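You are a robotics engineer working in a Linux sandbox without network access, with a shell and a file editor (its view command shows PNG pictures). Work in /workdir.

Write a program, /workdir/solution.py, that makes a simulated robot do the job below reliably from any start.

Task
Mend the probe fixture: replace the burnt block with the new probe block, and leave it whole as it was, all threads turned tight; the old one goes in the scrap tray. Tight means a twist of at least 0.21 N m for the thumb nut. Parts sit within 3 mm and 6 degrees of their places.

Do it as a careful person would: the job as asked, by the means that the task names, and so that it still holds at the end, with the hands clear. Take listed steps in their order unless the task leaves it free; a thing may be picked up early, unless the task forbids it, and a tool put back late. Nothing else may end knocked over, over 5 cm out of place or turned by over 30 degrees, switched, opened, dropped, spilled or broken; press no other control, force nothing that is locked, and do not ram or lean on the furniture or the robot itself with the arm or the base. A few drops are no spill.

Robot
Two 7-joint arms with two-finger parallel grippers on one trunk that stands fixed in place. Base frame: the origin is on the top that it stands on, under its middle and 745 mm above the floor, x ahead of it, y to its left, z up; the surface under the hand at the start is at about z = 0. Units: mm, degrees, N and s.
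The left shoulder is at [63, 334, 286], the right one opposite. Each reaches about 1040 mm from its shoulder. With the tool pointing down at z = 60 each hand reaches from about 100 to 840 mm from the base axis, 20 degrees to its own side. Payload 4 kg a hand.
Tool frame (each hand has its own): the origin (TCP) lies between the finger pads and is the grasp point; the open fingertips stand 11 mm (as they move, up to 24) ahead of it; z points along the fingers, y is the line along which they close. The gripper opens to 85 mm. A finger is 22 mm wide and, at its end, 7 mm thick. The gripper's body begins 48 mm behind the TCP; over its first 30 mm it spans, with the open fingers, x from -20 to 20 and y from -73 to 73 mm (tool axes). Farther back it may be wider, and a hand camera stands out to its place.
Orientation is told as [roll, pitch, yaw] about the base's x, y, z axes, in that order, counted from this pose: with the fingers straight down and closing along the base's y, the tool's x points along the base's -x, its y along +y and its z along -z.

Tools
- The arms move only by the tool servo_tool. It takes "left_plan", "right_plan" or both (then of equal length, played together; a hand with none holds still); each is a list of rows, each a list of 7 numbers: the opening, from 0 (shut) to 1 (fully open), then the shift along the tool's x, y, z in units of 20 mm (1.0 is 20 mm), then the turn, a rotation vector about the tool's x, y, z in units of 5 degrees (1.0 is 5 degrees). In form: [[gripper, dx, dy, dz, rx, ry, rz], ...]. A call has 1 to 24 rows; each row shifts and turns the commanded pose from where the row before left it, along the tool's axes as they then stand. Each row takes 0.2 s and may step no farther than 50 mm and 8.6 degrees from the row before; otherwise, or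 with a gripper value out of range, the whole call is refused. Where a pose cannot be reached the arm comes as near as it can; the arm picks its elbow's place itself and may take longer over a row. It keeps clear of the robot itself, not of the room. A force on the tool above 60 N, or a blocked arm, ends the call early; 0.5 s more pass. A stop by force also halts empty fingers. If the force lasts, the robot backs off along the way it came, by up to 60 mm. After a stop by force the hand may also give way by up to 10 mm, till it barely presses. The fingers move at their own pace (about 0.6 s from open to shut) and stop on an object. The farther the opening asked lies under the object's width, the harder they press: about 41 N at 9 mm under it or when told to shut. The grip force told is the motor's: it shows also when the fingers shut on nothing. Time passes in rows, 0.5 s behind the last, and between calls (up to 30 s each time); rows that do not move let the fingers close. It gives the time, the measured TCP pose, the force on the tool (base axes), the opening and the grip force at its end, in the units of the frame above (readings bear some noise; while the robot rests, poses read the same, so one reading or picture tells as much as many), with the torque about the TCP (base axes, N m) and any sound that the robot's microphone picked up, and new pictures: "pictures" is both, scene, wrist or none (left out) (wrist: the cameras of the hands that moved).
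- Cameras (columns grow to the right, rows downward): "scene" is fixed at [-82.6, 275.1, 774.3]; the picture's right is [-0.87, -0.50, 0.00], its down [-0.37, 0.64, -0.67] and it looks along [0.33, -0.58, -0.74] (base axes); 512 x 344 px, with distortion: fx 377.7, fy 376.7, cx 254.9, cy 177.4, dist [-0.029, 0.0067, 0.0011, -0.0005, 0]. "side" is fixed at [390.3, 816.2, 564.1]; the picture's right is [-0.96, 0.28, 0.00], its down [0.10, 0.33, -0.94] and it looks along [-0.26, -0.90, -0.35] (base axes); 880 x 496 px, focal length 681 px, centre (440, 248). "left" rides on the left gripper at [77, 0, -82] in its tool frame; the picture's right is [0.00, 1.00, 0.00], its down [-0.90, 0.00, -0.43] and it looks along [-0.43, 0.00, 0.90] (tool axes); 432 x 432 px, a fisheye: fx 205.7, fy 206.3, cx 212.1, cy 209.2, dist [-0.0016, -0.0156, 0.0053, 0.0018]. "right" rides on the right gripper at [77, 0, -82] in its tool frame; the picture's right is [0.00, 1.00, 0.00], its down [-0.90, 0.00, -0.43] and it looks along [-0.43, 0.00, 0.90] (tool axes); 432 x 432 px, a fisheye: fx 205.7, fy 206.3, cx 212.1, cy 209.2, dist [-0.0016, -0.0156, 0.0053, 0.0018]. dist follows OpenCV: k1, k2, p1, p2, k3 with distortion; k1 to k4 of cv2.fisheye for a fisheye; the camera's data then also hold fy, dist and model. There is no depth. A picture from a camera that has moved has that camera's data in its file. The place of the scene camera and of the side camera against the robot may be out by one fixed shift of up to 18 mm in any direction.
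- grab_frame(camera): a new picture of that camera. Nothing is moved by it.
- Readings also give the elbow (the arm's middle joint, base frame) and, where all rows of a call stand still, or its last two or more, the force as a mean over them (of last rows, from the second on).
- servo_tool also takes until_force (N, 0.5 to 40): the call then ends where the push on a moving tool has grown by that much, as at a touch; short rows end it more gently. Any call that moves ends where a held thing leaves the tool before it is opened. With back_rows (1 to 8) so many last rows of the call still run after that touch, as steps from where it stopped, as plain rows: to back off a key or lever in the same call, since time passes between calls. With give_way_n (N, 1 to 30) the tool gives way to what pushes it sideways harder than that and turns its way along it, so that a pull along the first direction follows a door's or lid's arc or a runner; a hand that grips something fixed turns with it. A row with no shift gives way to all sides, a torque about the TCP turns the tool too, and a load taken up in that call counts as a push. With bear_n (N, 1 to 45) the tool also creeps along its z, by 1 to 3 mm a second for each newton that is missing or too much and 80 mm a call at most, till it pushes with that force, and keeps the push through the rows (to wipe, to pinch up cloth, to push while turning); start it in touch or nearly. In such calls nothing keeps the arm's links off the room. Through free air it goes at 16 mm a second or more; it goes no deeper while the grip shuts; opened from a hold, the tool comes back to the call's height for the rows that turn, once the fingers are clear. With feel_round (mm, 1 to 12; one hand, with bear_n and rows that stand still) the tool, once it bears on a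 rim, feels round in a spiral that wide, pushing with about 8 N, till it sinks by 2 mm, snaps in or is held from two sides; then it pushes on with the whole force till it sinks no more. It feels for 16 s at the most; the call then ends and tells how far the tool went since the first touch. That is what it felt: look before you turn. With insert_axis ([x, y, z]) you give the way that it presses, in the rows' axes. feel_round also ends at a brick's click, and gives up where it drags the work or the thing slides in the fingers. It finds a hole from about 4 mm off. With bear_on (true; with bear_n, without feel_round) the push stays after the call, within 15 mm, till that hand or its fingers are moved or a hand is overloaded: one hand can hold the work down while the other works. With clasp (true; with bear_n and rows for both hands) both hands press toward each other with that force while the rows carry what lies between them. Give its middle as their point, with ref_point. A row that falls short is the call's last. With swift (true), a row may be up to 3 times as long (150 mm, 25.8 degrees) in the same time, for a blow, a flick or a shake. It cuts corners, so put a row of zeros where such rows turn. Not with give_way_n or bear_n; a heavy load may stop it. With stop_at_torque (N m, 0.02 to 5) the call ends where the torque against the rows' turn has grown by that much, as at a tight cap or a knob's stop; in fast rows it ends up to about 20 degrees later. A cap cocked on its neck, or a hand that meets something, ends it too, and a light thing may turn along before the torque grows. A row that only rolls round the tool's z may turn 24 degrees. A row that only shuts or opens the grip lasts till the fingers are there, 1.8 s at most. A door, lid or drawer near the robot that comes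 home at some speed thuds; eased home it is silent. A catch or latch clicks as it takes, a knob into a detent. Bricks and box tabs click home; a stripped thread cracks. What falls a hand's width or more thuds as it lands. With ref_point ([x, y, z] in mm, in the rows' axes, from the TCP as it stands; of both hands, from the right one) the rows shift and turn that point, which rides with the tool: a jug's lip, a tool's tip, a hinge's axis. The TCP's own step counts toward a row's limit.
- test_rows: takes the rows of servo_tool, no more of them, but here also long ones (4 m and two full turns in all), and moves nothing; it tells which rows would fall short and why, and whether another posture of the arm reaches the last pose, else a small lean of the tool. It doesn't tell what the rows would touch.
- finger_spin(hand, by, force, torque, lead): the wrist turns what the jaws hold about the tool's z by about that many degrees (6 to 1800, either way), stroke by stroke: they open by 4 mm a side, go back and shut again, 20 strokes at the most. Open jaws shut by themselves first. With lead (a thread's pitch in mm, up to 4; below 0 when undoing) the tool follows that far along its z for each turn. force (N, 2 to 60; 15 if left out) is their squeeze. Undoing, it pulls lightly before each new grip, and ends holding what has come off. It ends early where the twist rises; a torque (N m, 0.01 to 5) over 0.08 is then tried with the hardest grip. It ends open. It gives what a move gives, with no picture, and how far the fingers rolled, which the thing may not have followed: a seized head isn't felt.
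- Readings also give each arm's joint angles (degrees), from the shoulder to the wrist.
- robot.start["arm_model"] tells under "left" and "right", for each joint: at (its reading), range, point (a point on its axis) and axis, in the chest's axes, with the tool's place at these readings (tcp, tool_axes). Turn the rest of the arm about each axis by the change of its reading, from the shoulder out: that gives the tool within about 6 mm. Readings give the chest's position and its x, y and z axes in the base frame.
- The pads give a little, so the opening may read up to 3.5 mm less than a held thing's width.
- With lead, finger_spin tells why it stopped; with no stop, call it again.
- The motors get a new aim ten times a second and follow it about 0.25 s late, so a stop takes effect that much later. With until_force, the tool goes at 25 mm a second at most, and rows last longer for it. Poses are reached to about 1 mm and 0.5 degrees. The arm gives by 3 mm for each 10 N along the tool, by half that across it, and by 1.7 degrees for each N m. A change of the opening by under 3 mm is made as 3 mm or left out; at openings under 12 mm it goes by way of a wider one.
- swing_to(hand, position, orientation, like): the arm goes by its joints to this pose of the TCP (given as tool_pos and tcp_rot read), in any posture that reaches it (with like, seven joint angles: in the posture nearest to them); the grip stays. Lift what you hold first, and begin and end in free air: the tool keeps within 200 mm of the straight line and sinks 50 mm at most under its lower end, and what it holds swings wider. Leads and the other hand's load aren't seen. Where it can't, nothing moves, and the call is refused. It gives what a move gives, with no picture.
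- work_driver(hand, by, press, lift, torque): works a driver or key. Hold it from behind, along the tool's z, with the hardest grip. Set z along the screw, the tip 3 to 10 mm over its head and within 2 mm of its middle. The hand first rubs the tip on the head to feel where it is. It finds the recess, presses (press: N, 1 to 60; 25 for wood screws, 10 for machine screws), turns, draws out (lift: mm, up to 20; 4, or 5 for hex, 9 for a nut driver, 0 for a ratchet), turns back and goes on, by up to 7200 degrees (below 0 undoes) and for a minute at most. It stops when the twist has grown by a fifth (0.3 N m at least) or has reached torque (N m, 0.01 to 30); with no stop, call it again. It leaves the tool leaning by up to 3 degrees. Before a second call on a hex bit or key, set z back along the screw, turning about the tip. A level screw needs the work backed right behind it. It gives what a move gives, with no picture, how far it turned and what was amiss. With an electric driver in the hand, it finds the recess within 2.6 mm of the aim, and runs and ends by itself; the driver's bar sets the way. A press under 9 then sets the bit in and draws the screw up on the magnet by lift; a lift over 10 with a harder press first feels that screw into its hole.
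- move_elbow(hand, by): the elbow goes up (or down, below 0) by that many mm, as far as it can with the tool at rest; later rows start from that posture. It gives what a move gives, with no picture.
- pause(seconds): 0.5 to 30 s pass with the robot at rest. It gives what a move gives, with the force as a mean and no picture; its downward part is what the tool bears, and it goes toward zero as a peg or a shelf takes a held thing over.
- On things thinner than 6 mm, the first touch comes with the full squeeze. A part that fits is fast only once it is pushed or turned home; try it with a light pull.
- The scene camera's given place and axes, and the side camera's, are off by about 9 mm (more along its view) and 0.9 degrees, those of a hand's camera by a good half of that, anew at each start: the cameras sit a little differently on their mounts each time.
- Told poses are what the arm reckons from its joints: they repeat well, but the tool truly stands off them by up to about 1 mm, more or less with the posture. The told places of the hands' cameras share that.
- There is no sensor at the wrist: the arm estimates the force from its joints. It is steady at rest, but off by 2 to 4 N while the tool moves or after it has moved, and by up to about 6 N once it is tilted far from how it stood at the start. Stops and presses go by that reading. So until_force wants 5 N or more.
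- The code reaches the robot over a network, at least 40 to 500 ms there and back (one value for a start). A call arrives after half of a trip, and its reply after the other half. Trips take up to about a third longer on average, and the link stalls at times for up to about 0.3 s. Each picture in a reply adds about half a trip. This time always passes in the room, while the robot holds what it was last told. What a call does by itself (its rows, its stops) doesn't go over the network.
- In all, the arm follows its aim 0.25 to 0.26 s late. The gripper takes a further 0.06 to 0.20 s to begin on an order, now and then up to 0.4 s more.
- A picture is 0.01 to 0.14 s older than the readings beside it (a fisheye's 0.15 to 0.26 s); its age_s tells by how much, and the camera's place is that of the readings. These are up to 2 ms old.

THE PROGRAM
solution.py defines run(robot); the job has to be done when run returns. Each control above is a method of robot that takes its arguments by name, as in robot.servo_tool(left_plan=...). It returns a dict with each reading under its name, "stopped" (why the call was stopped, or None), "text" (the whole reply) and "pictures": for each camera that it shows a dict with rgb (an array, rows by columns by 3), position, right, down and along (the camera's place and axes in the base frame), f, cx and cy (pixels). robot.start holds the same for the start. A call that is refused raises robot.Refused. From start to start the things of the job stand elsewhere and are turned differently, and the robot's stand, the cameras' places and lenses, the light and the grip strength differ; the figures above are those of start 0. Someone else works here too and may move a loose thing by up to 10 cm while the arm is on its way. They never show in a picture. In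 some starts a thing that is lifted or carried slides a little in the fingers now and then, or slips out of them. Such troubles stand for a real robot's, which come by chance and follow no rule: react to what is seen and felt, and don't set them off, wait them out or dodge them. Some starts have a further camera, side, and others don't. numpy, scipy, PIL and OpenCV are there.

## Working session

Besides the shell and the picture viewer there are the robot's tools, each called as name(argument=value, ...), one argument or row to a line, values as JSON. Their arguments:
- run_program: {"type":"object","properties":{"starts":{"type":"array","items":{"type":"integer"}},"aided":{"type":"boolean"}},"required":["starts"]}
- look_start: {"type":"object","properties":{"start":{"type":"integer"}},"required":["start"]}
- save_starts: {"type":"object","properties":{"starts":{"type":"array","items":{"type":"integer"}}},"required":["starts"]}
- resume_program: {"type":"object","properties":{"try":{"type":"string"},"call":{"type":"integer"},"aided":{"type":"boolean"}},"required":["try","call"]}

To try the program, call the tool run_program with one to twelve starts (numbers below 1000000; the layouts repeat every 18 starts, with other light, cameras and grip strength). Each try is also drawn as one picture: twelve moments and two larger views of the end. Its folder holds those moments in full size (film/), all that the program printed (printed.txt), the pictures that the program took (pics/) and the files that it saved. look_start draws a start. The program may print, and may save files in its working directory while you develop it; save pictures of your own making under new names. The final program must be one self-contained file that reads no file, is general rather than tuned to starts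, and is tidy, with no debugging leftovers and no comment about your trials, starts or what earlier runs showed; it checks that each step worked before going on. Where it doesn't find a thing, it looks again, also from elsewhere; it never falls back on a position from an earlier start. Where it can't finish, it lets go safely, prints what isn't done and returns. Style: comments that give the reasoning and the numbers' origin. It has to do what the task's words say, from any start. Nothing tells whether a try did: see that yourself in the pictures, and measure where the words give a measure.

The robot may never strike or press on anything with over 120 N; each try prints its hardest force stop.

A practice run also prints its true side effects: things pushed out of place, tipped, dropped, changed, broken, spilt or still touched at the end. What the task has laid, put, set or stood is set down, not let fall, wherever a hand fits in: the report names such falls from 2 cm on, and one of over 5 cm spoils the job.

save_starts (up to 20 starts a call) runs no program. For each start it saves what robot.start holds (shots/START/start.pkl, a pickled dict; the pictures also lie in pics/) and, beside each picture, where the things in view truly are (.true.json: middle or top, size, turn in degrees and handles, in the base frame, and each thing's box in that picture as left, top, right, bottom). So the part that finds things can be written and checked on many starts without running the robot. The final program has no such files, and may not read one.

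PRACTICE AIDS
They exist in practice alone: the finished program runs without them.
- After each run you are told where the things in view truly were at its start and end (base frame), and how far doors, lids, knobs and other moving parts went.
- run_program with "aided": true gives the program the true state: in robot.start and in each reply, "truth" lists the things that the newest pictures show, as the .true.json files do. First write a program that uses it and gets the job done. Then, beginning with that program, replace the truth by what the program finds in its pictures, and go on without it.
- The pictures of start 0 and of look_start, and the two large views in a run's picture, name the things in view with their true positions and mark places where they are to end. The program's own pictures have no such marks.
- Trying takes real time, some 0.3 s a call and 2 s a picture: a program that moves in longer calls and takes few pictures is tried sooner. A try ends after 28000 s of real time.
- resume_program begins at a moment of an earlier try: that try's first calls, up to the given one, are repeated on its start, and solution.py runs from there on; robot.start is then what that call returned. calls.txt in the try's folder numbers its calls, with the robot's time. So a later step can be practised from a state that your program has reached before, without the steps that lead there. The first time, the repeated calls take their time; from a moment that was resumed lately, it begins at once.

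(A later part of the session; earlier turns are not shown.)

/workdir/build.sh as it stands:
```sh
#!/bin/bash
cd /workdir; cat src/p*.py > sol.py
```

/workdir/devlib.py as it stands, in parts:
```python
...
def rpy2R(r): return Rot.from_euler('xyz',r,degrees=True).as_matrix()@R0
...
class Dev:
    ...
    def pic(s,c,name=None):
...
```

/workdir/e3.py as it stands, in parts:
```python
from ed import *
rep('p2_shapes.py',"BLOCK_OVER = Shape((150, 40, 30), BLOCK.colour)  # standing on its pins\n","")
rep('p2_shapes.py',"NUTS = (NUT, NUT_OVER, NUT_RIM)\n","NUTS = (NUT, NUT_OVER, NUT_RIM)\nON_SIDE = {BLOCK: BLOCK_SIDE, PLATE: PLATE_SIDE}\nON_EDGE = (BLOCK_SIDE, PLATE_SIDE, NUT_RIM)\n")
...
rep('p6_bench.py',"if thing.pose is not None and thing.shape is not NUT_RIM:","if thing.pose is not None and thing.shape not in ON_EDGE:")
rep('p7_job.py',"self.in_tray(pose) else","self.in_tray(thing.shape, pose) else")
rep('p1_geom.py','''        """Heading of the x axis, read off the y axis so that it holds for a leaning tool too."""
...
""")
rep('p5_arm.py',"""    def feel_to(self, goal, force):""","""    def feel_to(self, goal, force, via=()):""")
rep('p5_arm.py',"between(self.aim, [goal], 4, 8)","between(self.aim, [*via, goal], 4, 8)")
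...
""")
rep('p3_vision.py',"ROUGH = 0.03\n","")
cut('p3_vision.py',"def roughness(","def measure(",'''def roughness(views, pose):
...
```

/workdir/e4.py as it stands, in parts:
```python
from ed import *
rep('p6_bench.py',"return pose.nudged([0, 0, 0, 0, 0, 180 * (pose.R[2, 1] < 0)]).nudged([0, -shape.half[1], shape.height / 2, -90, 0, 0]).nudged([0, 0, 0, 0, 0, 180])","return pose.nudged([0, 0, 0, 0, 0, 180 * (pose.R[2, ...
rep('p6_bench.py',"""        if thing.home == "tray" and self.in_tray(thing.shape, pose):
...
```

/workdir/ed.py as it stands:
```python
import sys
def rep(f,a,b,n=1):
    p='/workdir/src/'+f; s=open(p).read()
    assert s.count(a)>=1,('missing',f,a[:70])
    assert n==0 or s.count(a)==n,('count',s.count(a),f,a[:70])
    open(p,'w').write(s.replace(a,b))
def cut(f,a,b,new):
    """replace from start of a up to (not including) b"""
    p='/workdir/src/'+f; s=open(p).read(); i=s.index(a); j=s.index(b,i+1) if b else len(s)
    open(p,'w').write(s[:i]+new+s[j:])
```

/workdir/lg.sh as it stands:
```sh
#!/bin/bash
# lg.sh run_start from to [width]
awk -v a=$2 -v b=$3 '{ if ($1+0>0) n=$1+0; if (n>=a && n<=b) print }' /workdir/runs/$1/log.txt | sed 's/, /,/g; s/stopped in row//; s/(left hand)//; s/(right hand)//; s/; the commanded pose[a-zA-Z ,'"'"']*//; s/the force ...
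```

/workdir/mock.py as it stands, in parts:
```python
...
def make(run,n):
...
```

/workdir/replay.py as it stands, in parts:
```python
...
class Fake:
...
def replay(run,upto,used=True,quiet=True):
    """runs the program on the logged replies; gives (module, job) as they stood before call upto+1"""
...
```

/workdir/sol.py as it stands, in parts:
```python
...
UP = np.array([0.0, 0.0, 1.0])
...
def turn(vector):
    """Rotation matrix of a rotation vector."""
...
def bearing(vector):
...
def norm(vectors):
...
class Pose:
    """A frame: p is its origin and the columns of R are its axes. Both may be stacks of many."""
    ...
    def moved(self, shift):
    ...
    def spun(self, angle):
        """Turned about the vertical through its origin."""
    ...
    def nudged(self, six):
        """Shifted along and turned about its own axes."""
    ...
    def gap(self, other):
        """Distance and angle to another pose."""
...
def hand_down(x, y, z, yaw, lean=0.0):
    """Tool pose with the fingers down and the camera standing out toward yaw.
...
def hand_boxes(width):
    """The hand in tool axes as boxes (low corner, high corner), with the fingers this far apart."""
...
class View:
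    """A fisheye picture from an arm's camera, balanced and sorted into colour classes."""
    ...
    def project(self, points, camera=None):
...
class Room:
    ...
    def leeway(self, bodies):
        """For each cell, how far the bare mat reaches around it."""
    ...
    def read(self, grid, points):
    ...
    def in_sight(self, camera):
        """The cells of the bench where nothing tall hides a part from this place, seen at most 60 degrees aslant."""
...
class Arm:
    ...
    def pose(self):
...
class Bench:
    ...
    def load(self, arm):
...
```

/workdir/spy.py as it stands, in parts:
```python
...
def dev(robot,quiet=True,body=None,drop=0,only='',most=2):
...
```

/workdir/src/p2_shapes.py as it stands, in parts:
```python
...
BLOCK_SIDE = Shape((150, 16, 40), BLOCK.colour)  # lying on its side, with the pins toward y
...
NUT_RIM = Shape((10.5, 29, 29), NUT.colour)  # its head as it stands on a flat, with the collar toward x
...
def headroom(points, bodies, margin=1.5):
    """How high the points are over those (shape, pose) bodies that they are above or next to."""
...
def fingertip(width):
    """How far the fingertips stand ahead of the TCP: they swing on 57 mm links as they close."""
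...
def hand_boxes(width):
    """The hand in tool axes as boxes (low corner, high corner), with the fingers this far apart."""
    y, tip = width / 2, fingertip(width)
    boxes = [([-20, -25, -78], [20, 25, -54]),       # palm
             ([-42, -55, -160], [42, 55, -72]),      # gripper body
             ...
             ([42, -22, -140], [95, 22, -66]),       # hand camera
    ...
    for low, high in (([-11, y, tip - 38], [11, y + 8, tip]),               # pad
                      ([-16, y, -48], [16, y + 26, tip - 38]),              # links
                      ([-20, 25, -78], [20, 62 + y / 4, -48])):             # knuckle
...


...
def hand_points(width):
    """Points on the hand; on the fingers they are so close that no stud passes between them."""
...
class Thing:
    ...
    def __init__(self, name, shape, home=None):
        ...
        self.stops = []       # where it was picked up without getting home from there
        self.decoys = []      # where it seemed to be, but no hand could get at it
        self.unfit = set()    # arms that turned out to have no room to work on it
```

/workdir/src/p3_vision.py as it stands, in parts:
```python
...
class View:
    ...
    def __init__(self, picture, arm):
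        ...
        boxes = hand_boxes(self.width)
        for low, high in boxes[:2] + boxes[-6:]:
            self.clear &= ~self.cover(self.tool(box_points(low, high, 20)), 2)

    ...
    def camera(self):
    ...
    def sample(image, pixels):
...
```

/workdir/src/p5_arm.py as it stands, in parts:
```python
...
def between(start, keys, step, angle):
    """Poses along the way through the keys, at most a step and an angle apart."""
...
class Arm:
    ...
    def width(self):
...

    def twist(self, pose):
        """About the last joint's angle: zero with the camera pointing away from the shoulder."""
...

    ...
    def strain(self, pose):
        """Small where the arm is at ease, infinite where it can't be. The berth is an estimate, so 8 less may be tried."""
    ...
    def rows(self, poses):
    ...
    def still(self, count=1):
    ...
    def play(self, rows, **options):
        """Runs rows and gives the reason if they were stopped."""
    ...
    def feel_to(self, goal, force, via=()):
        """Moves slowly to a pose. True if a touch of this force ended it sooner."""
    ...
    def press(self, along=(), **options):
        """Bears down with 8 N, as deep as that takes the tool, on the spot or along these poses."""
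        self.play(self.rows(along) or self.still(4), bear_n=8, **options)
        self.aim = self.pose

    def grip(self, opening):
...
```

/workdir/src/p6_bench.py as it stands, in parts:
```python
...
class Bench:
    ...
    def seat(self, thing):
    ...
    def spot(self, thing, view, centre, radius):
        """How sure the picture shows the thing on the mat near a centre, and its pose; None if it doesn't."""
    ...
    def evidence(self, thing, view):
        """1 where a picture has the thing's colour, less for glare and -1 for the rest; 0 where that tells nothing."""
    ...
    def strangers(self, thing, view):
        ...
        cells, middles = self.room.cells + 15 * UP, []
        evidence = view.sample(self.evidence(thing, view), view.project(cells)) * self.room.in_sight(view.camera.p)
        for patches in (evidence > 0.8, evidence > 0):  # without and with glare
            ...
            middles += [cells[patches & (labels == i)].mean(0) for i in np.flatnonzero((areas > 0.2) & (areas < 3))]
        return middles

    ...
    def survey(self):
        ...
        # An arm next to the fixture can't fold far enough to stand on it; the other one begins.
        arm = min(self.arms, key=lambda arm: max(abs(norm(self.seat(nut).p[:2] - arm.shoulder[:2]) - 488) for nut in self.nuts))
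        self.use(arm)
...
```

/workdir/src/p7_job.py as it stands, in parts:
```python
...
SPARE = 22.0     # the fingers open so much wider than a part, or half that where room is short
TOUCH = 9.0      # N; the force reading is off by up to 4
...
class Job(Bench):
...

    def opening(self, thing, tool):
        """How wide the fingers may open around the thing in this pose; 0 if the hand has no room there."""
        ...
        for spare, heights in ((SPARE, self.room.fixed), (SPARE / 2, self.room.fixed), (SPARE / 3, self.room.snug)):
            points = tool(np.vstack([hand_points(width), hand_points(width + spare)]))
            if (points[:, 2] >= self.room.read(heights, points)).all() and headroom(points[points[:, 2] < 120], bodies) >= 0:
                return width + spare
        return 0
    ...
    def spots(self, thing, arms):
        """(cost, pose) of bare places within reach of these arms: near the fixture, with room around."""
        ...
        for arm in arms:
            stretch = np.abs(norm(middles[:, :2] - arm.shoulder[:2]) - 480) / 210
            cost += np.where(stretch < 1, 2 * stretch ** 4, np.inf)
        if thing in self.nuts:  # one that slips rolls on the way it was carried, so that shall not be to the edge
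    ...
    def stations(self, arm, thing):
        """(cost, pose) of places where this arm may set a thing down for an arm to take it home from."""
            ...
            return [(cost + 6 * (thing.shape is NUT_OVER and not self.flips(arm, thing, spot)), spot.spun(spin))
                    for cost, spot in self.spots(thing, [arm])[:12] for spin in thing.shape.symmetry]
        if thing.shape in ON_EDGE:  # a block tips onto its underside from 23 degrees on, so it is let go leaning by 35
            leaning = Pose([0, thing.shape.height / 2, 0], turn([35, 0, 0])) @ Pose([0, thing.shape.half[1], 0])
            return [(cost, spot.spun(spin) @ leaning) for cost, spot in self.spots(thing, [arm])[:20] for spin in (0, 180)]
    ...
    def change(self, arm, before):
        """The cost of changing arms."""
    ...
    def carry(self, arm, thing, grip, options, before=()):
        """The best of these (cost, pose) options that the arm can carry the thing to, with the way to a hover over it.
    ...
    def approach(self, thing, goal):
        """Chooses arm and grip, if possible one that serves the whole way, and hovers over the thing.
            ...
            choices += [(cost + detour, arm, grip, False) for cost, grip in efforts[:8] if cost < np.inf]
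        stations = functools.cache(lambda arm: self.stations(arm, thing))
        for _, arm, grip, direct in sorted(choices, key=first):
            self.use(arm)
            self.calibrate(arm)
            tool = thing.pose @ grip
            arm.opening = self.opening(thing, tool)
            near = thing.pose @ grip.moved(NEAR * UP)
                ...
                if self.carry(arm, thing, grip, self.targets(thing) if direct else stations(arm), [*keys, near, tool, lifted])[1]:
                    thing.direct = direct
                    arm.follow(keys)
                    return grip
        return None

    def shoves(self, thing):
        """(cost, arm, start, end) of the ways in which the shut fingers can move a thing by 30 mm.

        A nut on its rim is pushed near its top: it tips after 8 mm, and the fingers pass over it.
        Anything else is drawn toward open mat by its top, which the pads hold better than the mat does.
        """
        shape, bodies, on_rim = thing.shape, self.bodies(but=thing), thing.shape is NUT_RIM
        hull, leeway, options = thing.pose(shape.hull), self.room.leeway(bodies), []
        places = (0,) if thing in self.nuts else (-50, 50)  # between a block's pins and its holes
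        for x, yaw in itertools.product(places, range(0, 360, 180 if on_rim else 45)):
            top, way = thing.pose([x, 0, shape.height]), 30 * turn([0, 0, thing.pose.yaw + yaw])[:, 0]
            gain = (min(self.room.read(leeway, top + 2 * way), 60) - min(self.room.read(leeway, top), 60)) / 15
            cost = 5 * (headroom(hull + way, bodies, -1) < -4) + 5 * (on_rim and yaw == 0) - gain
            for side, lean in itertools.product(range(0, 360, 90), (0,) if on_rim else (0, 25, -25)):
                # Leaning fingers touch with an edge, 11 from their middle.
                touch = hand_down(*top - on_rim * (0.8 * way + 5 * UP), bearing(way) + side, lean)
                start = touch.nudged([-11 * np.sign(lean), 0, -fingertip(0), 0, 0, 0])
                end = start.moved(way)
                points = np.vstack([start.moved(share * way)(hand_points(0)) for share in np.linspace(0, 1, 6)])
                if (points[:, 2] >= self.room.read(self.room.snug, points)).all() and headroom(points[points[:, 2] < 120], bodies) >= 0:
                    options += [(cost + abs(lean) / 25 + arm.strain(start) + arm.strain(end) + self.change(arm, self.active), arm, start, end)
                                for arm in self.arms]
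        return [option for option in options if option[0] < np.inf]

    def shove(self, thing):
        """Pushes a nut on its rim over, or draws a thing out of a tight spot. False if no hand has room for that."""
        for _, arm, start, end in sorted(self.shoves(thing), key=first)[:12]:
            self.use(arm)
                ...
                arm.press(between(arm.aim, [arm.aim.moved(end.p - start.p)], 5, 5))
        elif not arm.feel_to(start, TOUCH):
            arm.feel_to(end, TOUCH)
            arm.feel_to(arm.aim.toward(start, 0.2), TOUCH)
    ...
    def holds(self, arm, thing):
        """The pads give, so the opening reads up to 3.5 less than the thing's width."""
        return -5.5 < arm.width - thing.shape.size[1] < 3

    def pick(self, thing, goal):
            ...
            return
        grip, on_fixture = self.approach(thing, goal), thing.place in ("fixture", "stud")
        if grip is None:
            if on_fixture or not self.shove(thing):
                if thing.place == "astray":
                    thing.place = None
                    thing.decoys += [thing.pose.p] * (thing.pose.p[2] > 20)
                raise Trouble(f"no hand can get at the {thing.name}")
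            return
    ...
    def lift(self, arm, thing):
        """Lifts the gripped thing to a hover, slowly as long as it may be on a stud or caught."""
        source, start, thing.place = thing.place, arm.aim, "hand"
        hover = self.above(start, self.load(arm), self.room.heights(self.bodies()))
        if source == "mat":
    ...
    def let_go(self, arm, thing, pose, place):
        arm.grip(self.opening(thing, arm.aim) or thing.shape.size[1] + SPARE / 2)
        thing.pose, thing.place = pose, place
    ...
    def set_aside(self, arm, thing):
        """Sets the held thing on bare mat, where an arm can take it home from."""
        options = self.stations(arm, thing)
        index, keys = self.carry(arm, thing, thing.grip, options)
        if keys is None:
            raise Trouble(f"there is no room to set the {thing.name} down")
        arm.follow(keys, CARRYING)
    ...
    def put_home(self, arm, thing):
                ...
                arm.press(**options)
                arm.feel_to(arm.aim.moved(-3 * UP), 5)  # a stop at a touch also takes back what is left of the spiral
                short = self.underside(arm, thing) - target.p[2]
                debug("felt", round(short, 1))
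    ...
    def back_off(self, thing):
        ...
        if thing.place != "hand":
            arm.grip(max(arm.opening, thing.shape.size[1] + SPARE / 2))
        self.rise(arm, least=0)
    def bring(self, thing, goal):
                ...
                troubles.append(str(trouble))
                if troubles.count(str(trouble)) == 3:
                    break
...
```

```bash
cd /workdir && ./lg.sh 027_start1 249 255 170; echo; ./lg.sh 027_start0 728 733 190; echo; ./lg.sh 027_start0 826 830 190;  echo; ./lg.sh 027_start0 946 949 190; echo; ./lg.sh 027_start0 982 986 190
```

```text
249 pick/shove/route/way/obstacle TEST left : row 3 (row 3: the arm would meet the other arm; short by 7.0 mm and 0.0 degrees; no clear posture reaches the last pose from
251 487.9 pick/shove/follow l 6  [268.3,-349.6,77.6] [-0.1,24.8,137.5] F [-0.5,1.9,-2.5] Tz -0.3 w 0.0  
252 491.0 pick/shove/feel_to l 11 {'until_force': 6} [268.9,-349.8,42.0] [-0.1,24.9,137.5] F [-0.8,0.4,-0.3] Tz 0.14 w 0.0 STOP  11 : force
253 493.0 pick/shove/press l 7 {'bear_n': 8} [253.0,-337.9,41.9] [0.5,25.8,137.8] F [1.5,-3.3,10.8] Tz -0.13 w 0.0  
254 494.3 pick/shove/rise/follow l 3  [251.5,-334.3,112.6] [0.1,24.8,137.6] F [0.3,-0.4,-2.0] Tz -0.01 w 0.0  
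## Trouble the arm fell short
255 495.7 back_off/grip l 2  [251.4,-334.4,112.4] [0.1,24.8,137.6] F [0.2,-0.4,-1.9] Tz 0.0 w 50.8  

728 1026.1 search/watch/follow l 24  [78.5,-174.4,154.4] [-0.2,0.1,166.8] F [1.3,0.9,-2.7] Tz -0.1 w 0.0  
729 1028.0 search/watch/follow l 7  [64.8,-194.6,154.3] [-0.1,0.2,-150.2] F [0.9,-1.9,-0.3] Tz -0.1 w 0.0  
730 1028.0 search/watch/look/look l 0  None None F None Tz 0 w None   probe[66,-257,32]177/43 guide[52,-161,5]-93/0 thumb[288,-201,8]-108/0 thumb[272,-121,8]-165/0 burnt[134,-582,19]-98/0 sc
#. locate probe block [  64.  -267.8   16.4] -4 40 0.92 0.99 0.03
#. faces [(40,np.float64(0.125)),(140,np.float64(0.035))]
#. fitted [  67.2 -267.6   21.6] -3 44.1 0.96
733 1034.7 pick/approach/follow l 9  [76.7,-221.5,100.3] [28.2,-4.3,-175.8] F [1.0,-0.7,1.2] Tz -0.08 w 62.0  
## Trouble with the probe block: the arm fell short.

826 1090.6 search/watch/follow l 10  [70.0,-192.3,155.2] [0.0,0.1,-149.9] F [0.5,-1.4,-0.4] Tz -0.15 w 0.0  
827 1090.6 search/watch/look/look l 0  None None F None Tz 0 w None   probe[68,-262,23]179/6 guide[52,-161,5]-93/0 thumb[288,-201,8]-108/0 thumb[272,-121,8]-165/0 burnt[134,-582,19]-98/0 scr
#. locate probe block [  67.1 -261.9    5.5] -1 5 0.94 0.99 0.0
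#. faces [(5,np.float64(0.109)),(175,np.float64(0.035))]
#. fitted [  69.3 -261.9    7. ] -1 5.7 0.95
830 1095.7 pick/approach/follow l 7  [106.7,-244.6,93.4] [-1.0,-18.2,-173.2] F [0.2,-1.0,-0.6] Tz -0.11 w 62.4 STOP  6 : the arm was blocked (arm near the robot's body)
## Trouble with the probe block:  6 : the arm was blocked (arm near the robot's body).

946 1129.2 search/watch/look/look l 0  None None F None Tz 0 w None   probe[47,-248,15]180/0 guide[50,-153,5]-91/0 thumb[288,-201,8]-108/0 thumb[272,-121,8]-165/0 burnt[134,-582,19]-98/0
#. locate probe block [  47.4 -247.9    1.2] 0 3 0.88 0.97 0.02
#. faces [(3,np.float64(0.116)),(177,np.float64(0.035))]
#. fitted [  47.4 -247.8   -0.5] 0 0.1 0.97
## The probe block is on the mat.
949 1136.9 pick/approach/follow l 22  [104.2,-210.9,62.5] [0.0,-30.1,172.8] F [-0.3,-1.1,0.0] Tz -0.12 w 62.4 STOP  22 : the arm was blocked (arm near the robot's body)
## Trouble  22 : the arm was blocked (arm near the robot's body)

983 1147.0 pick/shove/follow l 17  [-2.8,-246.9,69.9] [-0.3,25.0,89.7] F [0.7,-1.4,-0.5] Tz -0.11 w 0.0  
984 1149.5 pick/shove/feel_to l 9 {'until_force': 6} [-2.7,-246.7,42.4] [-0.2,24.9,89.7] F [1.5,-1.0,1.6] Tz -0.01 w 0.0 STOP  9 : force
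985 1151.4 pick/shove/press l 7 {'bear_n': 8} [-2.2,-228.9,42.4] [0.1,26.2,89.9] F [0.4,-6.3,14.6] Tz -0.03 w 0.0  
986 1152.9 pick/shove/rise/follow l 3  [-2.2,-222.9,114.6] [0.2,25.0,89.9] F [0.2,-2.0,1.3] Tz 0.0 w 0.0  
## Trouble the arm fell short
```

```bash
cd /workdir && ./ev.sh 027_start9 430 660 'burnt|probe' | grep -v "^#. \(depth\|faces\|fixture\|between\|remeas\)" | grep -v "search/watch" | cut -c1-150 | head -60
```

```text
#. locate burnt block [206.   24.9  23.4] 79 89 0.54 0.9 0.03
#. locate burnt block [229.9  51.8  23.6] 78 91 0.47 0.94 0.06
#. locate burnt block [200.2  77.   21.1] 79 87 0.52 0.89 0.02
493 pick l @206,76,75/-101 w37.9 probe[73,166,15]47/0 burnt[201,78,20]79/90 
502 set_aside/measure_grip l @331,-295,61/75 w16.0 probe[73,166,15]47/0 burnt[356,-302,37]-105/53 
#. grip burnt block [0. 0. 0.] [0. 0. 0.] 0.0 18
#. review scrap tray [ 215. -309.   -0.] [ 210. -314.    0.]
#. locate burnt block [ 343.7 -301.7    0.9] 75 1 0.84 0.93 0.0
#. fitted [ 344.  -300.    -0.5] 75 1.4 0.98
## The burnt block is on the mat.
524 pick l @344,-301,60/75 w62.4 probe[73,166,15]47/0 burnt[344,-300,15]-105/0 
527 pick l @344,-300,24/75 w62.4 probe[73,166,15]47/0 burnt[344,-300,15]-105/0 
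#. DROP 2 [114. -73. 102.]
#. locate burnt block [ 60.  -49.8  36.5] 61 96 0.27 0.64 0.05
624 pick r @25,-85,86/59 w37.9 probe[73,166,15]47/0 burnt[56,-42,30]-113/79 (63 tests failed)
650 set_aside/measure_grip r @195,168,82/-162 w16.0 probe[73,166,15]47/0 burnt[144,172,55]26/55 (16 tests failed)
#. grip burnt block [0. 0. 0.] [0. 0. 0.] 0.0 18
## Trouble with the burnt block: something lies where the burnt block was to go.
## Trouble with the burnt block: there is no room to set the burnt block down.
## Trouble with the burnt block: there is no room to set the burnt block down.
## Trouble with the burnt block: there is no room to set the burnt block down.
```

```bash
cd /workdir && cat replay.py; ./lg.sh 027_start9 622 660 150 | grep -v TEST | head -30; grep -n "review" runs/027_start9/log.txt | head
```

```text
import pickle,importlib.util,sys
class Stop(BaseException): pass
class Fake:
    class Refused(Exception): pass
    def __init__(s,run,upto):
        f=open(f'/workdir/runs/{run}/replies.pkl','rb'); s.start=pickle.load(f); s.R=[]; s.n=0; s.upto=upto; s.free=False
        try:
            while True: s.R.append(pickle.load(f))
        except EOFError: pass
    def __getattr__(s,name):
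        def call(**kw):
            if s.free and name=='test_rows': return dict(text='every row is in reach',stopped=None)
            if s.n>=s.upto or s.n>=len(s.R) or s.R[s.n][0]!=name: raise Stop(s.n,name)
            s.n+=1; return s.R[s.n-1][1]
        return call
def replay(run,upto,used=True,quiet=True):
    """runs the program on the logged replies; gives (module, job) as they stood before call upto+1"""
    sp=importlib.util.spec_from_file_location('m',f'/workdir/runs/{run}/sol_used.py' if used else '/workdir/sol.py'); m=importlib.util.module_from_spec(sp); sp.loader.exec_module(m)
    if quiet: m.print=lambda *a:None
    r=Fake(run,upto); j=m.Job(r)
    try: j.mend()
    except Stop as e:
        if e.args[0]<upto: print('diverged',e.args)
    except m.Trouble as t: print('trouble',t)
    r.free=True; m.print=print
    return m,j
622 895.0 pick/approach/follow r 17  [21.4,-87.0,86.8] [-6.1,6.9,59.1] F [-0.1,1.8,-0.6] Tz 0.03 w 37.9  
623 896.1 pick/approach/follow r 2  [24.6,-85.4,86.0] [-6.0,6.9,59.1] F [-0.8,0.6,-0.4] Tz 0.0 w 37.9  
624 896.1 pick/look/look r 0  None None F None Tz 0 w None   probe[73,166,15]47/0 guide[-32,-152,5]-90/0 thumb[31,-169,8]-145/0 thumb[112,-169,8]-138/
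#. remeasure burnt block 0.0 [0. 0.]
625 897.8 pick/follow r 2  [24.4,-85.5,85.9] [-6.0,6.9,59.1] F [-0.7,0.7,-0.3] Tz 0.0 w 37.9  
626 900.2 pick/feel_to r 8 {'until_force': 9.0} [28.5,-83.8,57.4] [-6.5,7.1,59.0] F [-1.7,0.4,-0.2] Tz 0.11 w 37.9  
627 901.8 pick/grip r 2  [27.7,-82.8,58.2] [-6.4,7.1,59.0] F [-1.4,0.6,1.6] Tz 0.21 w 16.0  
628 907.5 pick/lift/feel_to r 24 {'until_force': 15} [27.1,-83.5,152.8] [-6.4,7.2,59.0] F [-0.8,0.4,-2.5] Tz -0.18 w 16.0  
629 909.1 pick/lift/feel_to r 4 {'until_force': 15} [26.8,-82.8,168.6] [-6.4,7.2,59.0] F [-0.8,1.2,-2.3] Tz -0.04 w 16.0  
630 910.3 pick/lift/follow r 2  [26.4,-83.0,177.8] [-6.5,7.2,59.0] F [-2.3,1.2,-2.7] Tz -0.03 w 16.0  
648 921.6 set_aside/follow r 24  [109.1,-13.4,103.1] [-6.6,7.1,-92.9] F [-1.0,-0.8,-1.9] Tz -0.1 w 16.0  
649 926.8 set_aside/follow r 20  [194.6,168.3,81.7] [-36.4,16.2,-161.8] F [-3.5,-3.5,-2.1] Tz -0.54 w 16.0  
650 926.8 set_aside/measure_grip/look r 0  None None F None Tz 0 w None   probe[73,166,15]47/0 guide[-32,-152,5]-90/0 thumb[31,-169,8]-145/0 thumb[112
#. grip burnt block [0. 0. 0.] [0. 0. 0.] 0.0 18
## Trouble with the burnt block: something lies where the burnt block was to go.
651 928.7 back_off/rise/follow r 2  [194.5,168.5,82.3] [-36.4,16.1,-162.0] F [-3.8,-3.2,-1.8] Tz -0.59 w 16.0  
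## Trouble with the burnt block: there is no room to set the burnt block down.
652 930.1 back_off/rise/follow r 2  [194.5,168.5,82.3] [-36.4,16.1,-162.0] F [-3.8,-3.2,-1.8] Tz -0.59 w 16.0  
## Trouble with the burnt block: there is no room to set the burnt block down.
653 931.5 back_off/rise/follow r 2  [194.5,168.5,82.3] [-36.4,16.1,-162.0] F [-3.8,-3.3,-1.8] Tz -0.58 w 16.0  
## Trouble with the burnt block: there is no room to set the burnt block down.
654 932.8 back_off/rise/follow r 2  [194.5,168.5,82.3] [-36.4,16.1,-162.0] F [-3.8,-3.3,-1.8] Tz -0.59 w 16.0  
655 936.1 finish/feel_to r 21 {'until_force': 9.0} [194.5,169.8,48.1] [-36.9,15.7,-162.3] F [-2.8,-2.7,0.8] Tz -0.39 w 16.0 STOP  12 : force
656 937.5 finish/let_go/grip r 2  [193.9,168.4,48.1] [-36.5,16.3,-161.7] F [-3.1,-2.9,0.0] Tz -0.29 w 23.7  
657 938.7 finish/rise/follow r 2  [194.0,168.7,90.9] [-36.5,16.3,-161.7] F [-3.1,-2.9,-0.1] Tz -0.32 w 23.7  
659 945.8 finish/retire/follow r 23  [289.4,-299.8,371.7] [0.3,0.3,-179.7] F [-0.9,0.3,0.1] Tz 0.08 w 23.7  
469:#. review scrap tray [ 215. -309.   -0.] [ 210. -314.    0.]
```

```bash
cd /workdir && ./ev.sh 027_start2 128 200 'guide' | grep -v "^#. \(depth\|faces\|fixture\|between\)" | cut -c1-130 | head -50; ./ev.sh 027_start2 295 312 'guide' | cut -c1-130 | tail -8;  ./ev.sh 027_start11 205 225 'guide' | cut -c1-130 | tail -9
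```

```text
130 search/watch l @161,-160,154/90 w59.1 guide[89,-160,5]-99/0 
133 search/watch l @90,-90,154/-180 w59.1 guide[89,-160,5]-99/0 
137 search/watch l @91,-91,155/0 w59.1 guide[89,-160,5]-99/0 
#. locate guide plate [  89.2 -159.9    0.8] -98 0 0.9 0.97 0.01
#. fitted [  89.6 -159.8   -0.9] -99 0.7 1.0
## The guide plate is on the mat.
141 pick l @87,-175,48/82 w59.1 guide[89,-160,5]-99/0 
#. remeasure guide plate 1.0 [0.4 0.1]
## Trouble a finger met something on the way down to the guide plate
148 search/watch l @90,-160,215/90 w59.1 guide[89,-160,5]-99/0 
151 search/watch l @161,-160,155/90 w59.1 guide[89,-160,5]-99/0 
154 search/watch l @90,-91,155/180 w59.1 guide[89,-160,5]-99/0 
158 search/watch l @90,-91,155/0 w59.1 guide[89,-160,5]-99/0 
#. locate guide plate [  88.9 -161.     0.8] 81 1 0.9 0.97 0.01
#. fitted [  89.5 -159.6   -1. ] 81 0.3 1.0
162 pick l @87,-174,48/82 w59.1 guide[89,-160,5]-99/0 
#. remeasure guide plate 1.0 [0.4 0.1]
165 pick l @87,-174,27/81 w59.1 guide[89,-160,5]-99/0 
## Trouble the fingers closed to 33 mm on the guide plate
171 search/watch l @90,-159,215/90 w59.1 guide[95,-162,5]-96/0 
174 search/watch l @25,-163,154/90 w59.1 guide[95,-162,5]-96/0 
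177 search/watch l @95,-92,155/180 w59.1 guide[95,-162,5]-96/0 
181 search/watch l @95,-93,155/0 w59.1 guide[95,-162,5]-96/0 
#. locate guide plate [  95.  -165.1    0.9] 84 2 0.89 0.96 0.0
#. fitted [  95.5 -162.2   -0.3] 84 0.6 1.0
190 search/watch l @96,-162,216/120 w0.0 guide[74,-181,5]-96/0 
193 search/watch l @145,-111,155/120 w0.0 guide[74,-181,5]-96/0 
196 search/watch l @76,-112,155/0 w0.0 guide[74,-181,5]-96/0 
200 search/watch l @76,-111,155/-150 w0.0 guide[74,-181,5]-96/0 
#. locate guide plate [  73.8 -183.1    1.1] 84 1 0.89 0.96 0.0
#. fitted [  74.6 -181.3   -0.9] 84 0.4 1.0
#. locate guide plate [  90.6 -146.     0.7] 83 1 0.89 0.96 0.01
#. faces [(1, np.float64(0.145)), (179, np.float64(0.035))]
#. fitted [  91.1 -145.1   -0.6] 83 2.9 0.8
## The guide plate is on the mat.
306 pick l @90,-161,48/83 w55.2 guide[91,-145,5]-97/180 
#. depth -0.4
#. remeasure guide plate 1.0 [0.  0.2]
## Trouble a finger met something on the way down to the guide plate
#. locate guide plate [ 84.1 142.7   1.3] 99 1 0.89 0.96 0.0
#. faces [(1, np.float64(0.128)), (179, np.float64(0.035))]
#. fitted [ 85.  141.6  -0.6] 99 0.3 1.0
## The guide plate is on the mat.
218 pick r @85,141,48/-82 w59.3 guide[86,141,5]-81/180 
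#. depth 0.1
#. remeasure guide plate 1.0 [0.2 0. ]
## Trouble a finger met something on the way down to the guide plate
225 search/watch r @85,142,215/-90 w59.3 guide[86,141,5]-81/180 
```

```bash
cd /workdir && ./lg.sh 027_start2 141 144 150; ./lg.sh 027_start2 162 167 150;  ./lg.sh 027_start2 307 309 150; ./lg.sh 027_start11 219 221 150; ls runs/027_start2/pics | wc -l; grep -n "calibrated\|#. fixture" runs/027_start2/log.txt | head -5;  grep -n "calibrated\|#. fixture" runs/027_start11/log.txt | head -5
```

```text
141 309.7 pick/look/look l 0  None None F None Tz 0 w None   probe[154,152,15]-4/0 guide[89,-160,5]-99/0 thumb[271,-24,8]-114/0 thumb[283,-168,8]-134/
#. depth -0.2
#. remeasure guide plate 1.0 [0.4 0.1]
142 310.9 pick/follow l 2  [87.1,-175.0,48.2] [-0.1,0.0,81.4] F [-1.6,2.1,-0.3] Tz -0.1 w 59.1  
143 313.1 pick/feel_to l 7 {'until_force': 9.0} [87.1,-174.4,27.0] [-0.2,0.0,81.5] F [-1.0,3.2,2.5] Tz 0.05 w 59.1 STOP  7 : force
## Trouble a finger met something on the way down to the guide plate
144 314.1 back_off/grip l 2  [87.2,-174.5,27.0] [-0.2,0.0,81.5] F [-0.5,2.9,1.7] Tz 0.06 w 59.1  
162 334.2 pick/look/look l 0  None None F None Tz 0 w None   probe[154,152,15]-4/0 guide[89,-160,5]-99/0 thumb[271,-24,8]-114/0 thumb[283,-168,8]-134/
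#. depth -0.2
#. remeasure guide plate 1.0 [0.4 0.1]
163 335.3 pick/follow l 2  [87.3,-174.1,47.8] [0.1,-0.4,81.4] F [-0.6,1.6,0.7] Tz 0.08 w 59.1  
164 337.5 pick/feel_to l 8 {'until_force': 9.0} [86.6,-173.9,26.8] [-0.5,0.1,81.1] F [-1.2,3.0,6.2] Tz 0.12 w 59.1  
165 337.5 pick/look/look l 0  None None F None Tz 0 w None   probe[154,152,15]-4/0 guide[89,-160,5]-99/0 thumb[271,-24,8]-114/0 thumb[283,-168,8]-134/
#. depth 0.0
#. between 1.0 [0.3 0.2]
166 339.5 pick/grip l 2  [87.6,-176.9,32.9] [-0.3,0.4,81.2] F [-0.2,3.4,18.9] Tz -0.04 w 33.3  
## Trouble the fingers closed to 33 mm on the guide plate
167 341.7 back_off/grip l 2  [87.4,-176.6,33.3] [-0.3,0.4,81.2] F [0.4,1.2,0.7] Tz -0.03 w 59.1  
307 509.2 pick/follow l 2  [89.7,-160.6,48.4] [0.0,0.0,83.1] F [0.1,2.2,0.9] Tz -0.08 w 55.2  
308 511.5 pick/feel_to l 7 {'until_force': 9.0} [88.8,-160.4,27.8] [-0.1,0.0,83.1] F [-1.1,1.4,2.3] Tz 0.0 w 55.2 STOP  7 : force
## Trouble a finger met something on the way down to the guide plate
309 512.4 back_off/grip l 2  [88.9,-160.5,27.7] [0.0,0.0,83.1] F [-1.0,1.2,1.7] Tz -0.02 w 59.1  
219 480.5 pick/follow r 2  [85.0,141.4,48.2] [-0.1,0.2,-81.4] F [-0.1,0.3,0.6] Tz -0.11 w 59.3  
220 483.2 pick/feel_to r 7 {'until_force': 9.0} [85.1,141.1,26.7] [0.2,-0.3,-81.6] F [-0.5,-0.7,-0.1] Tz -0.22 w 59.3 STOP  7 : force
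## Trouble a finger met something on the way down to the guide plate
221 484.5 back_off/grip r 2  [85.1,141.1,26.8] [0.2,-0.3,-81.5] F [-0.5,-0.4,-0.1] Tz -0.21 w 58.7  
182
21:#. calibrated left 6 0.86 [-1.5  1.9  9.4  0.2  0.3 -0.1] [ 177.2 -165.3   -0. ]
25:#. fixture 0.75 [0.4 0.1]
60:#. fixture 0.84 [0.2 0.2]
94:#. fixture 0.75 [0.5 0.1]
21:#. calibrated right 6 0.82 [-3.7  1.5 -7.5 -0.1 -0.   0. ] [175.8 135.3   0. ]
25:#. fixture 0.62 [0.2 0.1]
59:#. fixture 1.0 [0.9 0.1]
93:#. fixture 0.7 [1.2 0. ]
```

```bash
cd /workdir && ls runs/027_start2/pics | sed -n '40,48p'; cat > t10.py <<'EOF'
import sys,pickle,numpy as np,cv2,replay,sol
from sol import *
from devlib import rpy2R
from PIL import Image
r=replay.Fake(sys.argv[1],10**9); n=int(sys.argv[2]); rd={}
for name,rep in r.R[:n]: rd.update({k:v for k,v in rep.items() if v is not None})
cam=list(r.R[n-1][1]['pictures'])[0]; pic=r.R[n-1][1]['pictures'][cam]
class A: pass
a=A(); a.mount=pickle.load(open(f'runs/{sys.argv[1]}/mount.pkl','rb'))[cam]; a.casts=[]; a.pose=Pose(rd[cam+'_tool_pos'],rpy2R(rd[cam+'_tcp_rot'])); a.width=rd[cam+'_grip_width']
v=View(pic,a); sc=4; im=cv2.resize(np.clip((pic['rgb']/255.)**.6*255,0,255).astype(np.uint8),None,fx=sc,fy=sc,interpolation=cv2.INTER_CUBIC)
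for lo,hi in hand_boxes(a.width)[-6:-2]:
    P=np.array([[hi[0],lo[1],lo[2]],[hi[0],hi[1],lo[2]],[hi[0],hi[1],hi[2]],[hi[0],lo[1],hi[2]]])
    cv2.polylines(im,[((v.project(a.pose(P))+.5)*sc).astype(np.int32)],True,(255,0,255),1)
Image.fromarray(im[sc*190:sc*400,sc*80:sc*350]).save('/tmp/a.png'); print(a.width)
EOF
python3 t10.py 027_start2 165
```

```text
142_left.png
146_left.json
146_left.png
149_left.json
149_left.png
160_left.json
160_left.png
163_left.json
163_left.png
59.1
```

View /tmp/a.png

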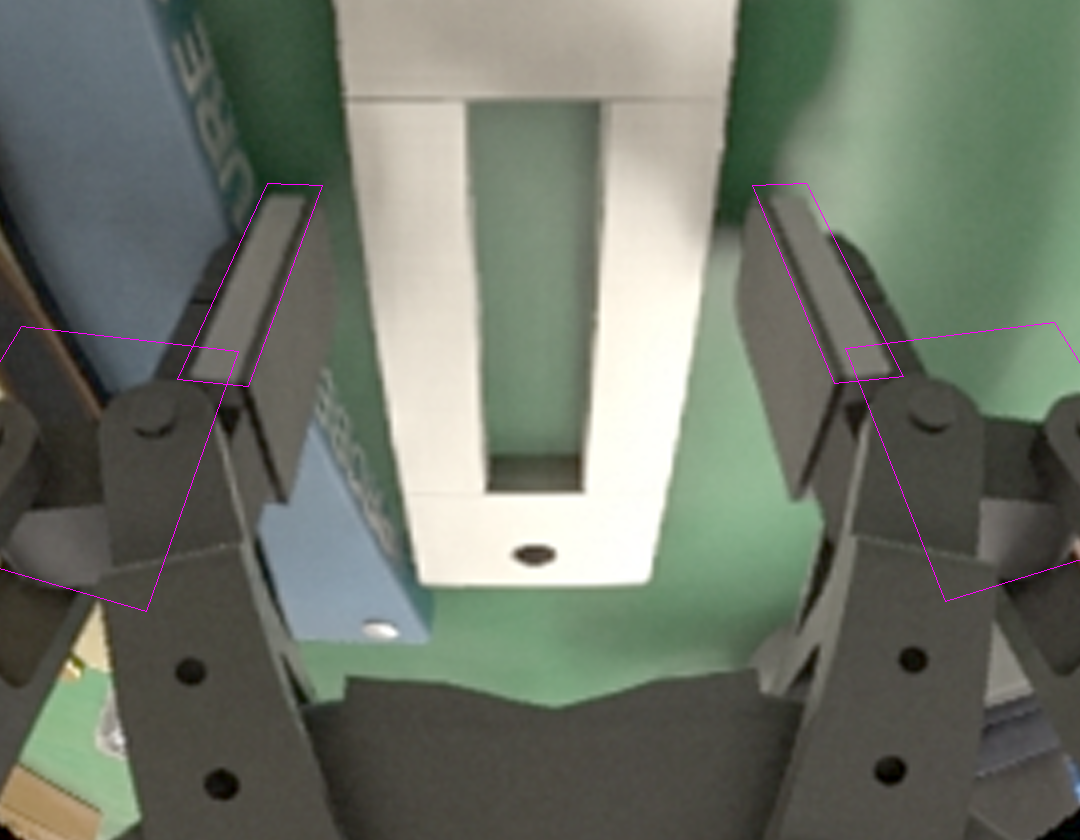

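```bash
cd /workdir && cat > /tmp/e.py <<'EOF'
import sys; sys.path.insert(0,'/workdir')
from ed import *
rep('p2_shapes.py','''                      ([-16, y, -48], [16, y + 26, tip - 38]),              # links''','''                      ([-9, y + 8, tip - 38], [9, y + 14, tip - 4]),        # its holder
                      ([-16, y, -48], [16, y + 26, tip - 38]),              # links''')
rep('p3_vision.py','boxes[:2] + boxes[-6:]','boxes[:2] + boxes[-8:]')
# A
rep('p7_job.py','''                    thing.decoys += [thing.pose.p] * (thing.pose.p[2] > 20)
''','''                    if thing.pose.p[2] > 20:
                        thing.decoys.append(thing.pose.p)
''')
# B
rep('p7_job.py','''        arm.grip(self.opening(thing, arm.aim) or thing.shape.size[1] + SPARE / 2)''','''        arm.grip(max(self.opening(thing, arm.aim), arm.width + SPARE / 3))''')
rep('p7_job.py','''            arm.feel_to(start, TOUCH)
            arm.grip(thing.shape.size[1] + SPARE / 2)''','''            arm.feel_to(start, TOUCH)
            arm.grip(arm.width + SPARE / 2)''')
rep('p7_job.py','''            arm.grip(max(arm.opening, thing.shape.size[1] + SPARE / 2))''','''            arm.grip(max(arm.opening, arm.width + SPARE / 2 * (arm.width > arm.opening + 2)))''')
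# C
rep('p7_job.py','''        """The pads give, so the opening reads up to 3.5 less than the thing's width."""
        return -5.5 < arm.width - thing.shape.size[1] < 3''','''        """The pads give, so the opening reads up to 3.5 less than the thing's width. On its side a block's pins may add 14."""
        return -5.5 < arm.width - thing.shape.size[1] < 3 + 14 * (thing.shape is BLOCK_SIDE)''')
# D
cut('p6_bench.py','        evidence = view.sample(self.evidence(thing, view), view.project(cells))','        return middles','''        evidence, in_sight = view.sample(self.evidence(thing, view), view.project(cells)), self.room.in_sight(view.camera.p)
        for patches in (evidence > 0.8, evidence > 0):  # without and with glare
            labels, count = ndimage.label(ndimage.binary_dilation(patches))
            whole, seen = (np.bincount(labels[part], minlength=count + 1) * self.room.CELL ** 2 / np.prod(thing.shape.size[:2])
                           for part in (patches, patches & in_sight))
            middles += [cells[patches & in_sight & (labels == i)].mean(0) for i in np.flatnonzero((seen > 0.2) & (whole < 4))]
''')
# E
cut('p7_job.py','    def shoves(self, thing):','    def shove(self, thing):','''    def shoves(self, thing):
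        """(cost, arm, start, end) of the ways in which the shut fingers can move a thing.

        A nut on its rim is pushed near its top: it tips after 8 mm, and the fingers pass over it.
        Anything else is drawn toward open mat by its top, which the pads hold better than the mat does.
        """
        shape, bodies, on_rim = thing.shape, self.bodies(but=thing), thing.shape is NUT_RIM
        hull, middle, options = thing.pose(shape.hull), thing.pose(shape.height / 2 * UP), []
        in_reach = np.min([arm.stretch(self.room.cells) for arm in self.arms], 0) < 0.9
        to_open = ndimage.distance_transform_edt(~in_reach | (self.room.leeway(bodies) < 55)) * self.room.CELL
        places = (0,) if thing in self.nuts else (-50, 50)  # between a block's pins and its holes
        for x, yaw, length in itertools.product(places, range(0, 360, 180 if on_rim else 45), (30,) if on_rim else (30, 70)):
            top, way = thing.pose([x, 0, shape.height]), length * turn([0, 0, thing.pose.yaw + yaw])[:, 0]
            blocked = headroom(np.vstack([hull + way / 2, hull + way]), bodies, -1) < -4
            cost = self.room.read(to_open, middle + way) / 10 + length / 70 + 5 * blocked + 5 * (on_rim and yaw == 0)
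            for side, lean in itertools.product(range(0, 360, 90), (0,) if on_rim else (0, 25, -25)):
                # Leaning fingers touch with an edge, 11 from their middle.
                touch = hand_down(*top - on_rim * (0.8 * way + 5 * UP), bearing(way) + side, lean)
                start = touch.nudged([-11 * np.sign(lean), 0, -fingertip(0), 0, 0, 0])
                end = start.moved(way)
                strains = [arm.strain(start) + arm.strain(end) + self.change(arm, self.active) for arm in self.arms]
                if min(strains) < np.inf and self.fits(np.vstack([pose(hand_points(0)) for pose in between(start, [start, end], 8, 1)]),
                                                       self.room.snug, bodies):
                    options += [(cost + abs(lean) / 25 + strain, arm, start, end) for strain, arm in zip(strains, self.arms)]
        return [option for option in options if option[0] < np.inf]

''')
rep('p7_job.py','''            points = tool(np.vstack([hand_points(width), hand_points(width + spare)]))
            if (points[:, 2] >= self.room.read(heights, points)).all() and headroom(points[points[:, 2] < 120], bodies) >= 0:
                return width + spare''','''            if self.fits(tool(np.vstack([hand_points(width), hand_points(width + spare)])), heights, bodies):
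                return width + spare''')
rep('p7_job.py','''    def opening(self, thing, tool):''','''    def fits(self, points, heights, bodies):
        """Whether the points are all above a height map and these bodies, none of which is 120 high."""
        return (points[:, 2] >= self.room.read(heights, points)).all() and headroom(points[points[:, 2] < 120], bodies) >= 0

    def opening(self, thing, tool):''')
rep('p7_job.py','''            stretch = np.abs(norm(middles[:, :2] - arm.shoulder[:2]) - 480) / 210
            cost += np.where(stretch < 1, 2 * stretch ** 4, np.inf)''','''            cost += np.where(arm.stretch(middles) < 1, 2 * arm.stretch(middles) ** 4, np.inf)''')
rep('p5_arm.py','''    def twist(self, pose):''','''    def stretch(self, places):
        """0 for a place on the bench in the middle of an upright hand's reach, 1 at its inner or outer limit."""
        return np.abs(norm(places[..., :2] - self.shoulder[:2]) - 480) / 210

    def twist(self, pose):''')
rep('p6_bench.py','max(abs(norm(self.seat(nut).p[:2] - arm.shoulder[:2]) - 488) for nut in self.nuts))','max(arm.stretch(self.seat(nut).p) for nut in self.nuts))')
# F
rep('p5_arm.py','''        self.play(self.rows(along) or self.still(4), bear_n=8, **options)
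        self.aim = self.pose''','''        self.play(self.rows(along) or self.still(4), bear_n=8, **options)
        self.aim = self.pose
        self.feel_to(self.aim.moved(-3 * UP), 5)  # after a stop at a touch the commanded pose is known again''')
rep('p7_job.py','''                arm.feel_to(arm.aim.moved(-3 * UP), 5)  # a stop at a touch also takes back what is left of the spiral
''','')
# G, I
rep('p7_job.py','Pose([0, thing.shape.height / 2, 0], turn([35, 0, 0]))','Pose([0, thing.shape.height / 3, 0], turn([35, 0, 0]))')
rep('p7_job.py','''        options = self.stations(arm, thing)
        index, keys = self.carry(arm, thing, thing.grip, options)
        if keys is None:
            raise''','''        anywhere = [(cost, spot.spun(spin)) for cost, spot in self.spots(thing, []) for spin in thing.shape.symmetry]
        for options in (self.stations(arm, thing), anywhere):
            index, keys = self.carry(arm, thing, thing.grip, options)
            if keys:
                break
        else:
            raise''')
rep('p7_job.py','troubles.count(str(trouble)) == 3','troubles.count(str(trouble)) == 5')
EOF
python3 /tmp/e.py && ./build.sh && python3 -c "import sol"; ./lg.sh 027_start0 983 986 120 >/dev/null; python3 - <<'EOF'
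import replay
r=replay.Fake('027_start0',10**9)
for i in (984,): print(r.R[i][1]['text'][:900])
EOF
```

```text
time: 1151.4
left_tool_pos: [-2.2, -228.9, 42.4]
left_tcp_rot: [0.1, 26.2, 89.9]
left_wrist_force: [0.4, -6.3, 14.6]
left_ft_torque: [0.19, 0.25, -0.03]
left_grip_width: 0.0
left_grasp_force: 30.7
left_joint angles: [-81.6, -42.0, -174.9, 110.5, -34.4, 1.9, 28.8]
left_elbow: [1.0, 54.0, 598.1]
right_tool_pos: [156.1, -527.2, 484.0]
right_tcp_rot: [0.1, -0.1, 139.5]
right_wrist_force: [3.6, 0.2, 0.2]
right_ft_torque: [0.07, 0.57, -0.08]
right_grip_width: 38.4
right_grasp_force: 0.0
right_joint angles: [-10.3, -16.1, 34.2, 84.3, 9.6, 108.9, 6.1]
right_elbow: [-52.2, -315.9, 691.0]
left joints allow a turn about the tool's z of: [170.0, -70.0]
chest position: [0.1, -0.1, 285.8]
chest axes: [[1.0, 0.0, 0.0], [0.0, 1.0, -0.0001], [0.0, 0.0001, 1.0]]
stops so far: 2
```

```bash
cd /workdir && cat > /tmp/e.py <<'EOF'
import sys; sys.path.insert(0,'/workdir')
from ed import *
rep('p7_job.py','self.spots(thing, [])','self.spots(thing, [arm])')
rep('p2_shapes.py','''        self.decoys = []''','''        self.tried = []       # the tool's poses in the tries to grip it since it was last lifted
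        self.decoys = []''')
rep('p7_job.py','''        stations = functools.cache(lambda arm: self.stations(arm, thing))
        for _, arm, grip, direct in sorted(choices, key=first):''','''        stations = functools.cache(lambda arm: self.stations(arm, thing))

        def rank(choice):  # a grip that has failed isn't the first to be tried again
            return choice[0] + 4 * sum(max(tool.gap(thing.pose @ choice[2])) < 12 for tool in thing.tried)

        for _, arm, grip, direct in sorted(choices, key=rank):''')
rep('p7_job.py','''                    thing.direct = direct
''','''                    thing.direct = direct
                    thing.tried.append(tool)
''')
rep('p7_job.py','''        grip, on_fixture = self.approach(thing, goal), thing.place in ("fixture", "stud")
        if grip is None:
''','''        on_fixture = thing.place in ("fixture", "stud")
        grip = self.approach(thing, goal) if on_fixture or len(thing.tried) < 4 else None
        if grip is None:
            thing.tried = []
''')
rep('p7_job.py','''        source, start, thing.place = thing.place, arm.aim, "hand"
''','''        source, start, thing.place, thing.tried = thing.place, arm.aim, "hand", []
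''')
EOF
python3 /tmp/e.py && ./build.sh && python3 -c "import sol" && cat > solution.py <<'EOF'
import sys; sys.path.insert(0,'/workdir')
import spy, exp2
def run(robot): spy.dev(robot,body=exp2.make(lambda s:{1:'burnt',9:'burnt',6:'fresh',7:'fresh',3:'nut2',5:'nut',8:'nut',14:'nut2'}[s],7))
EOF
```

```text
(no output)
```

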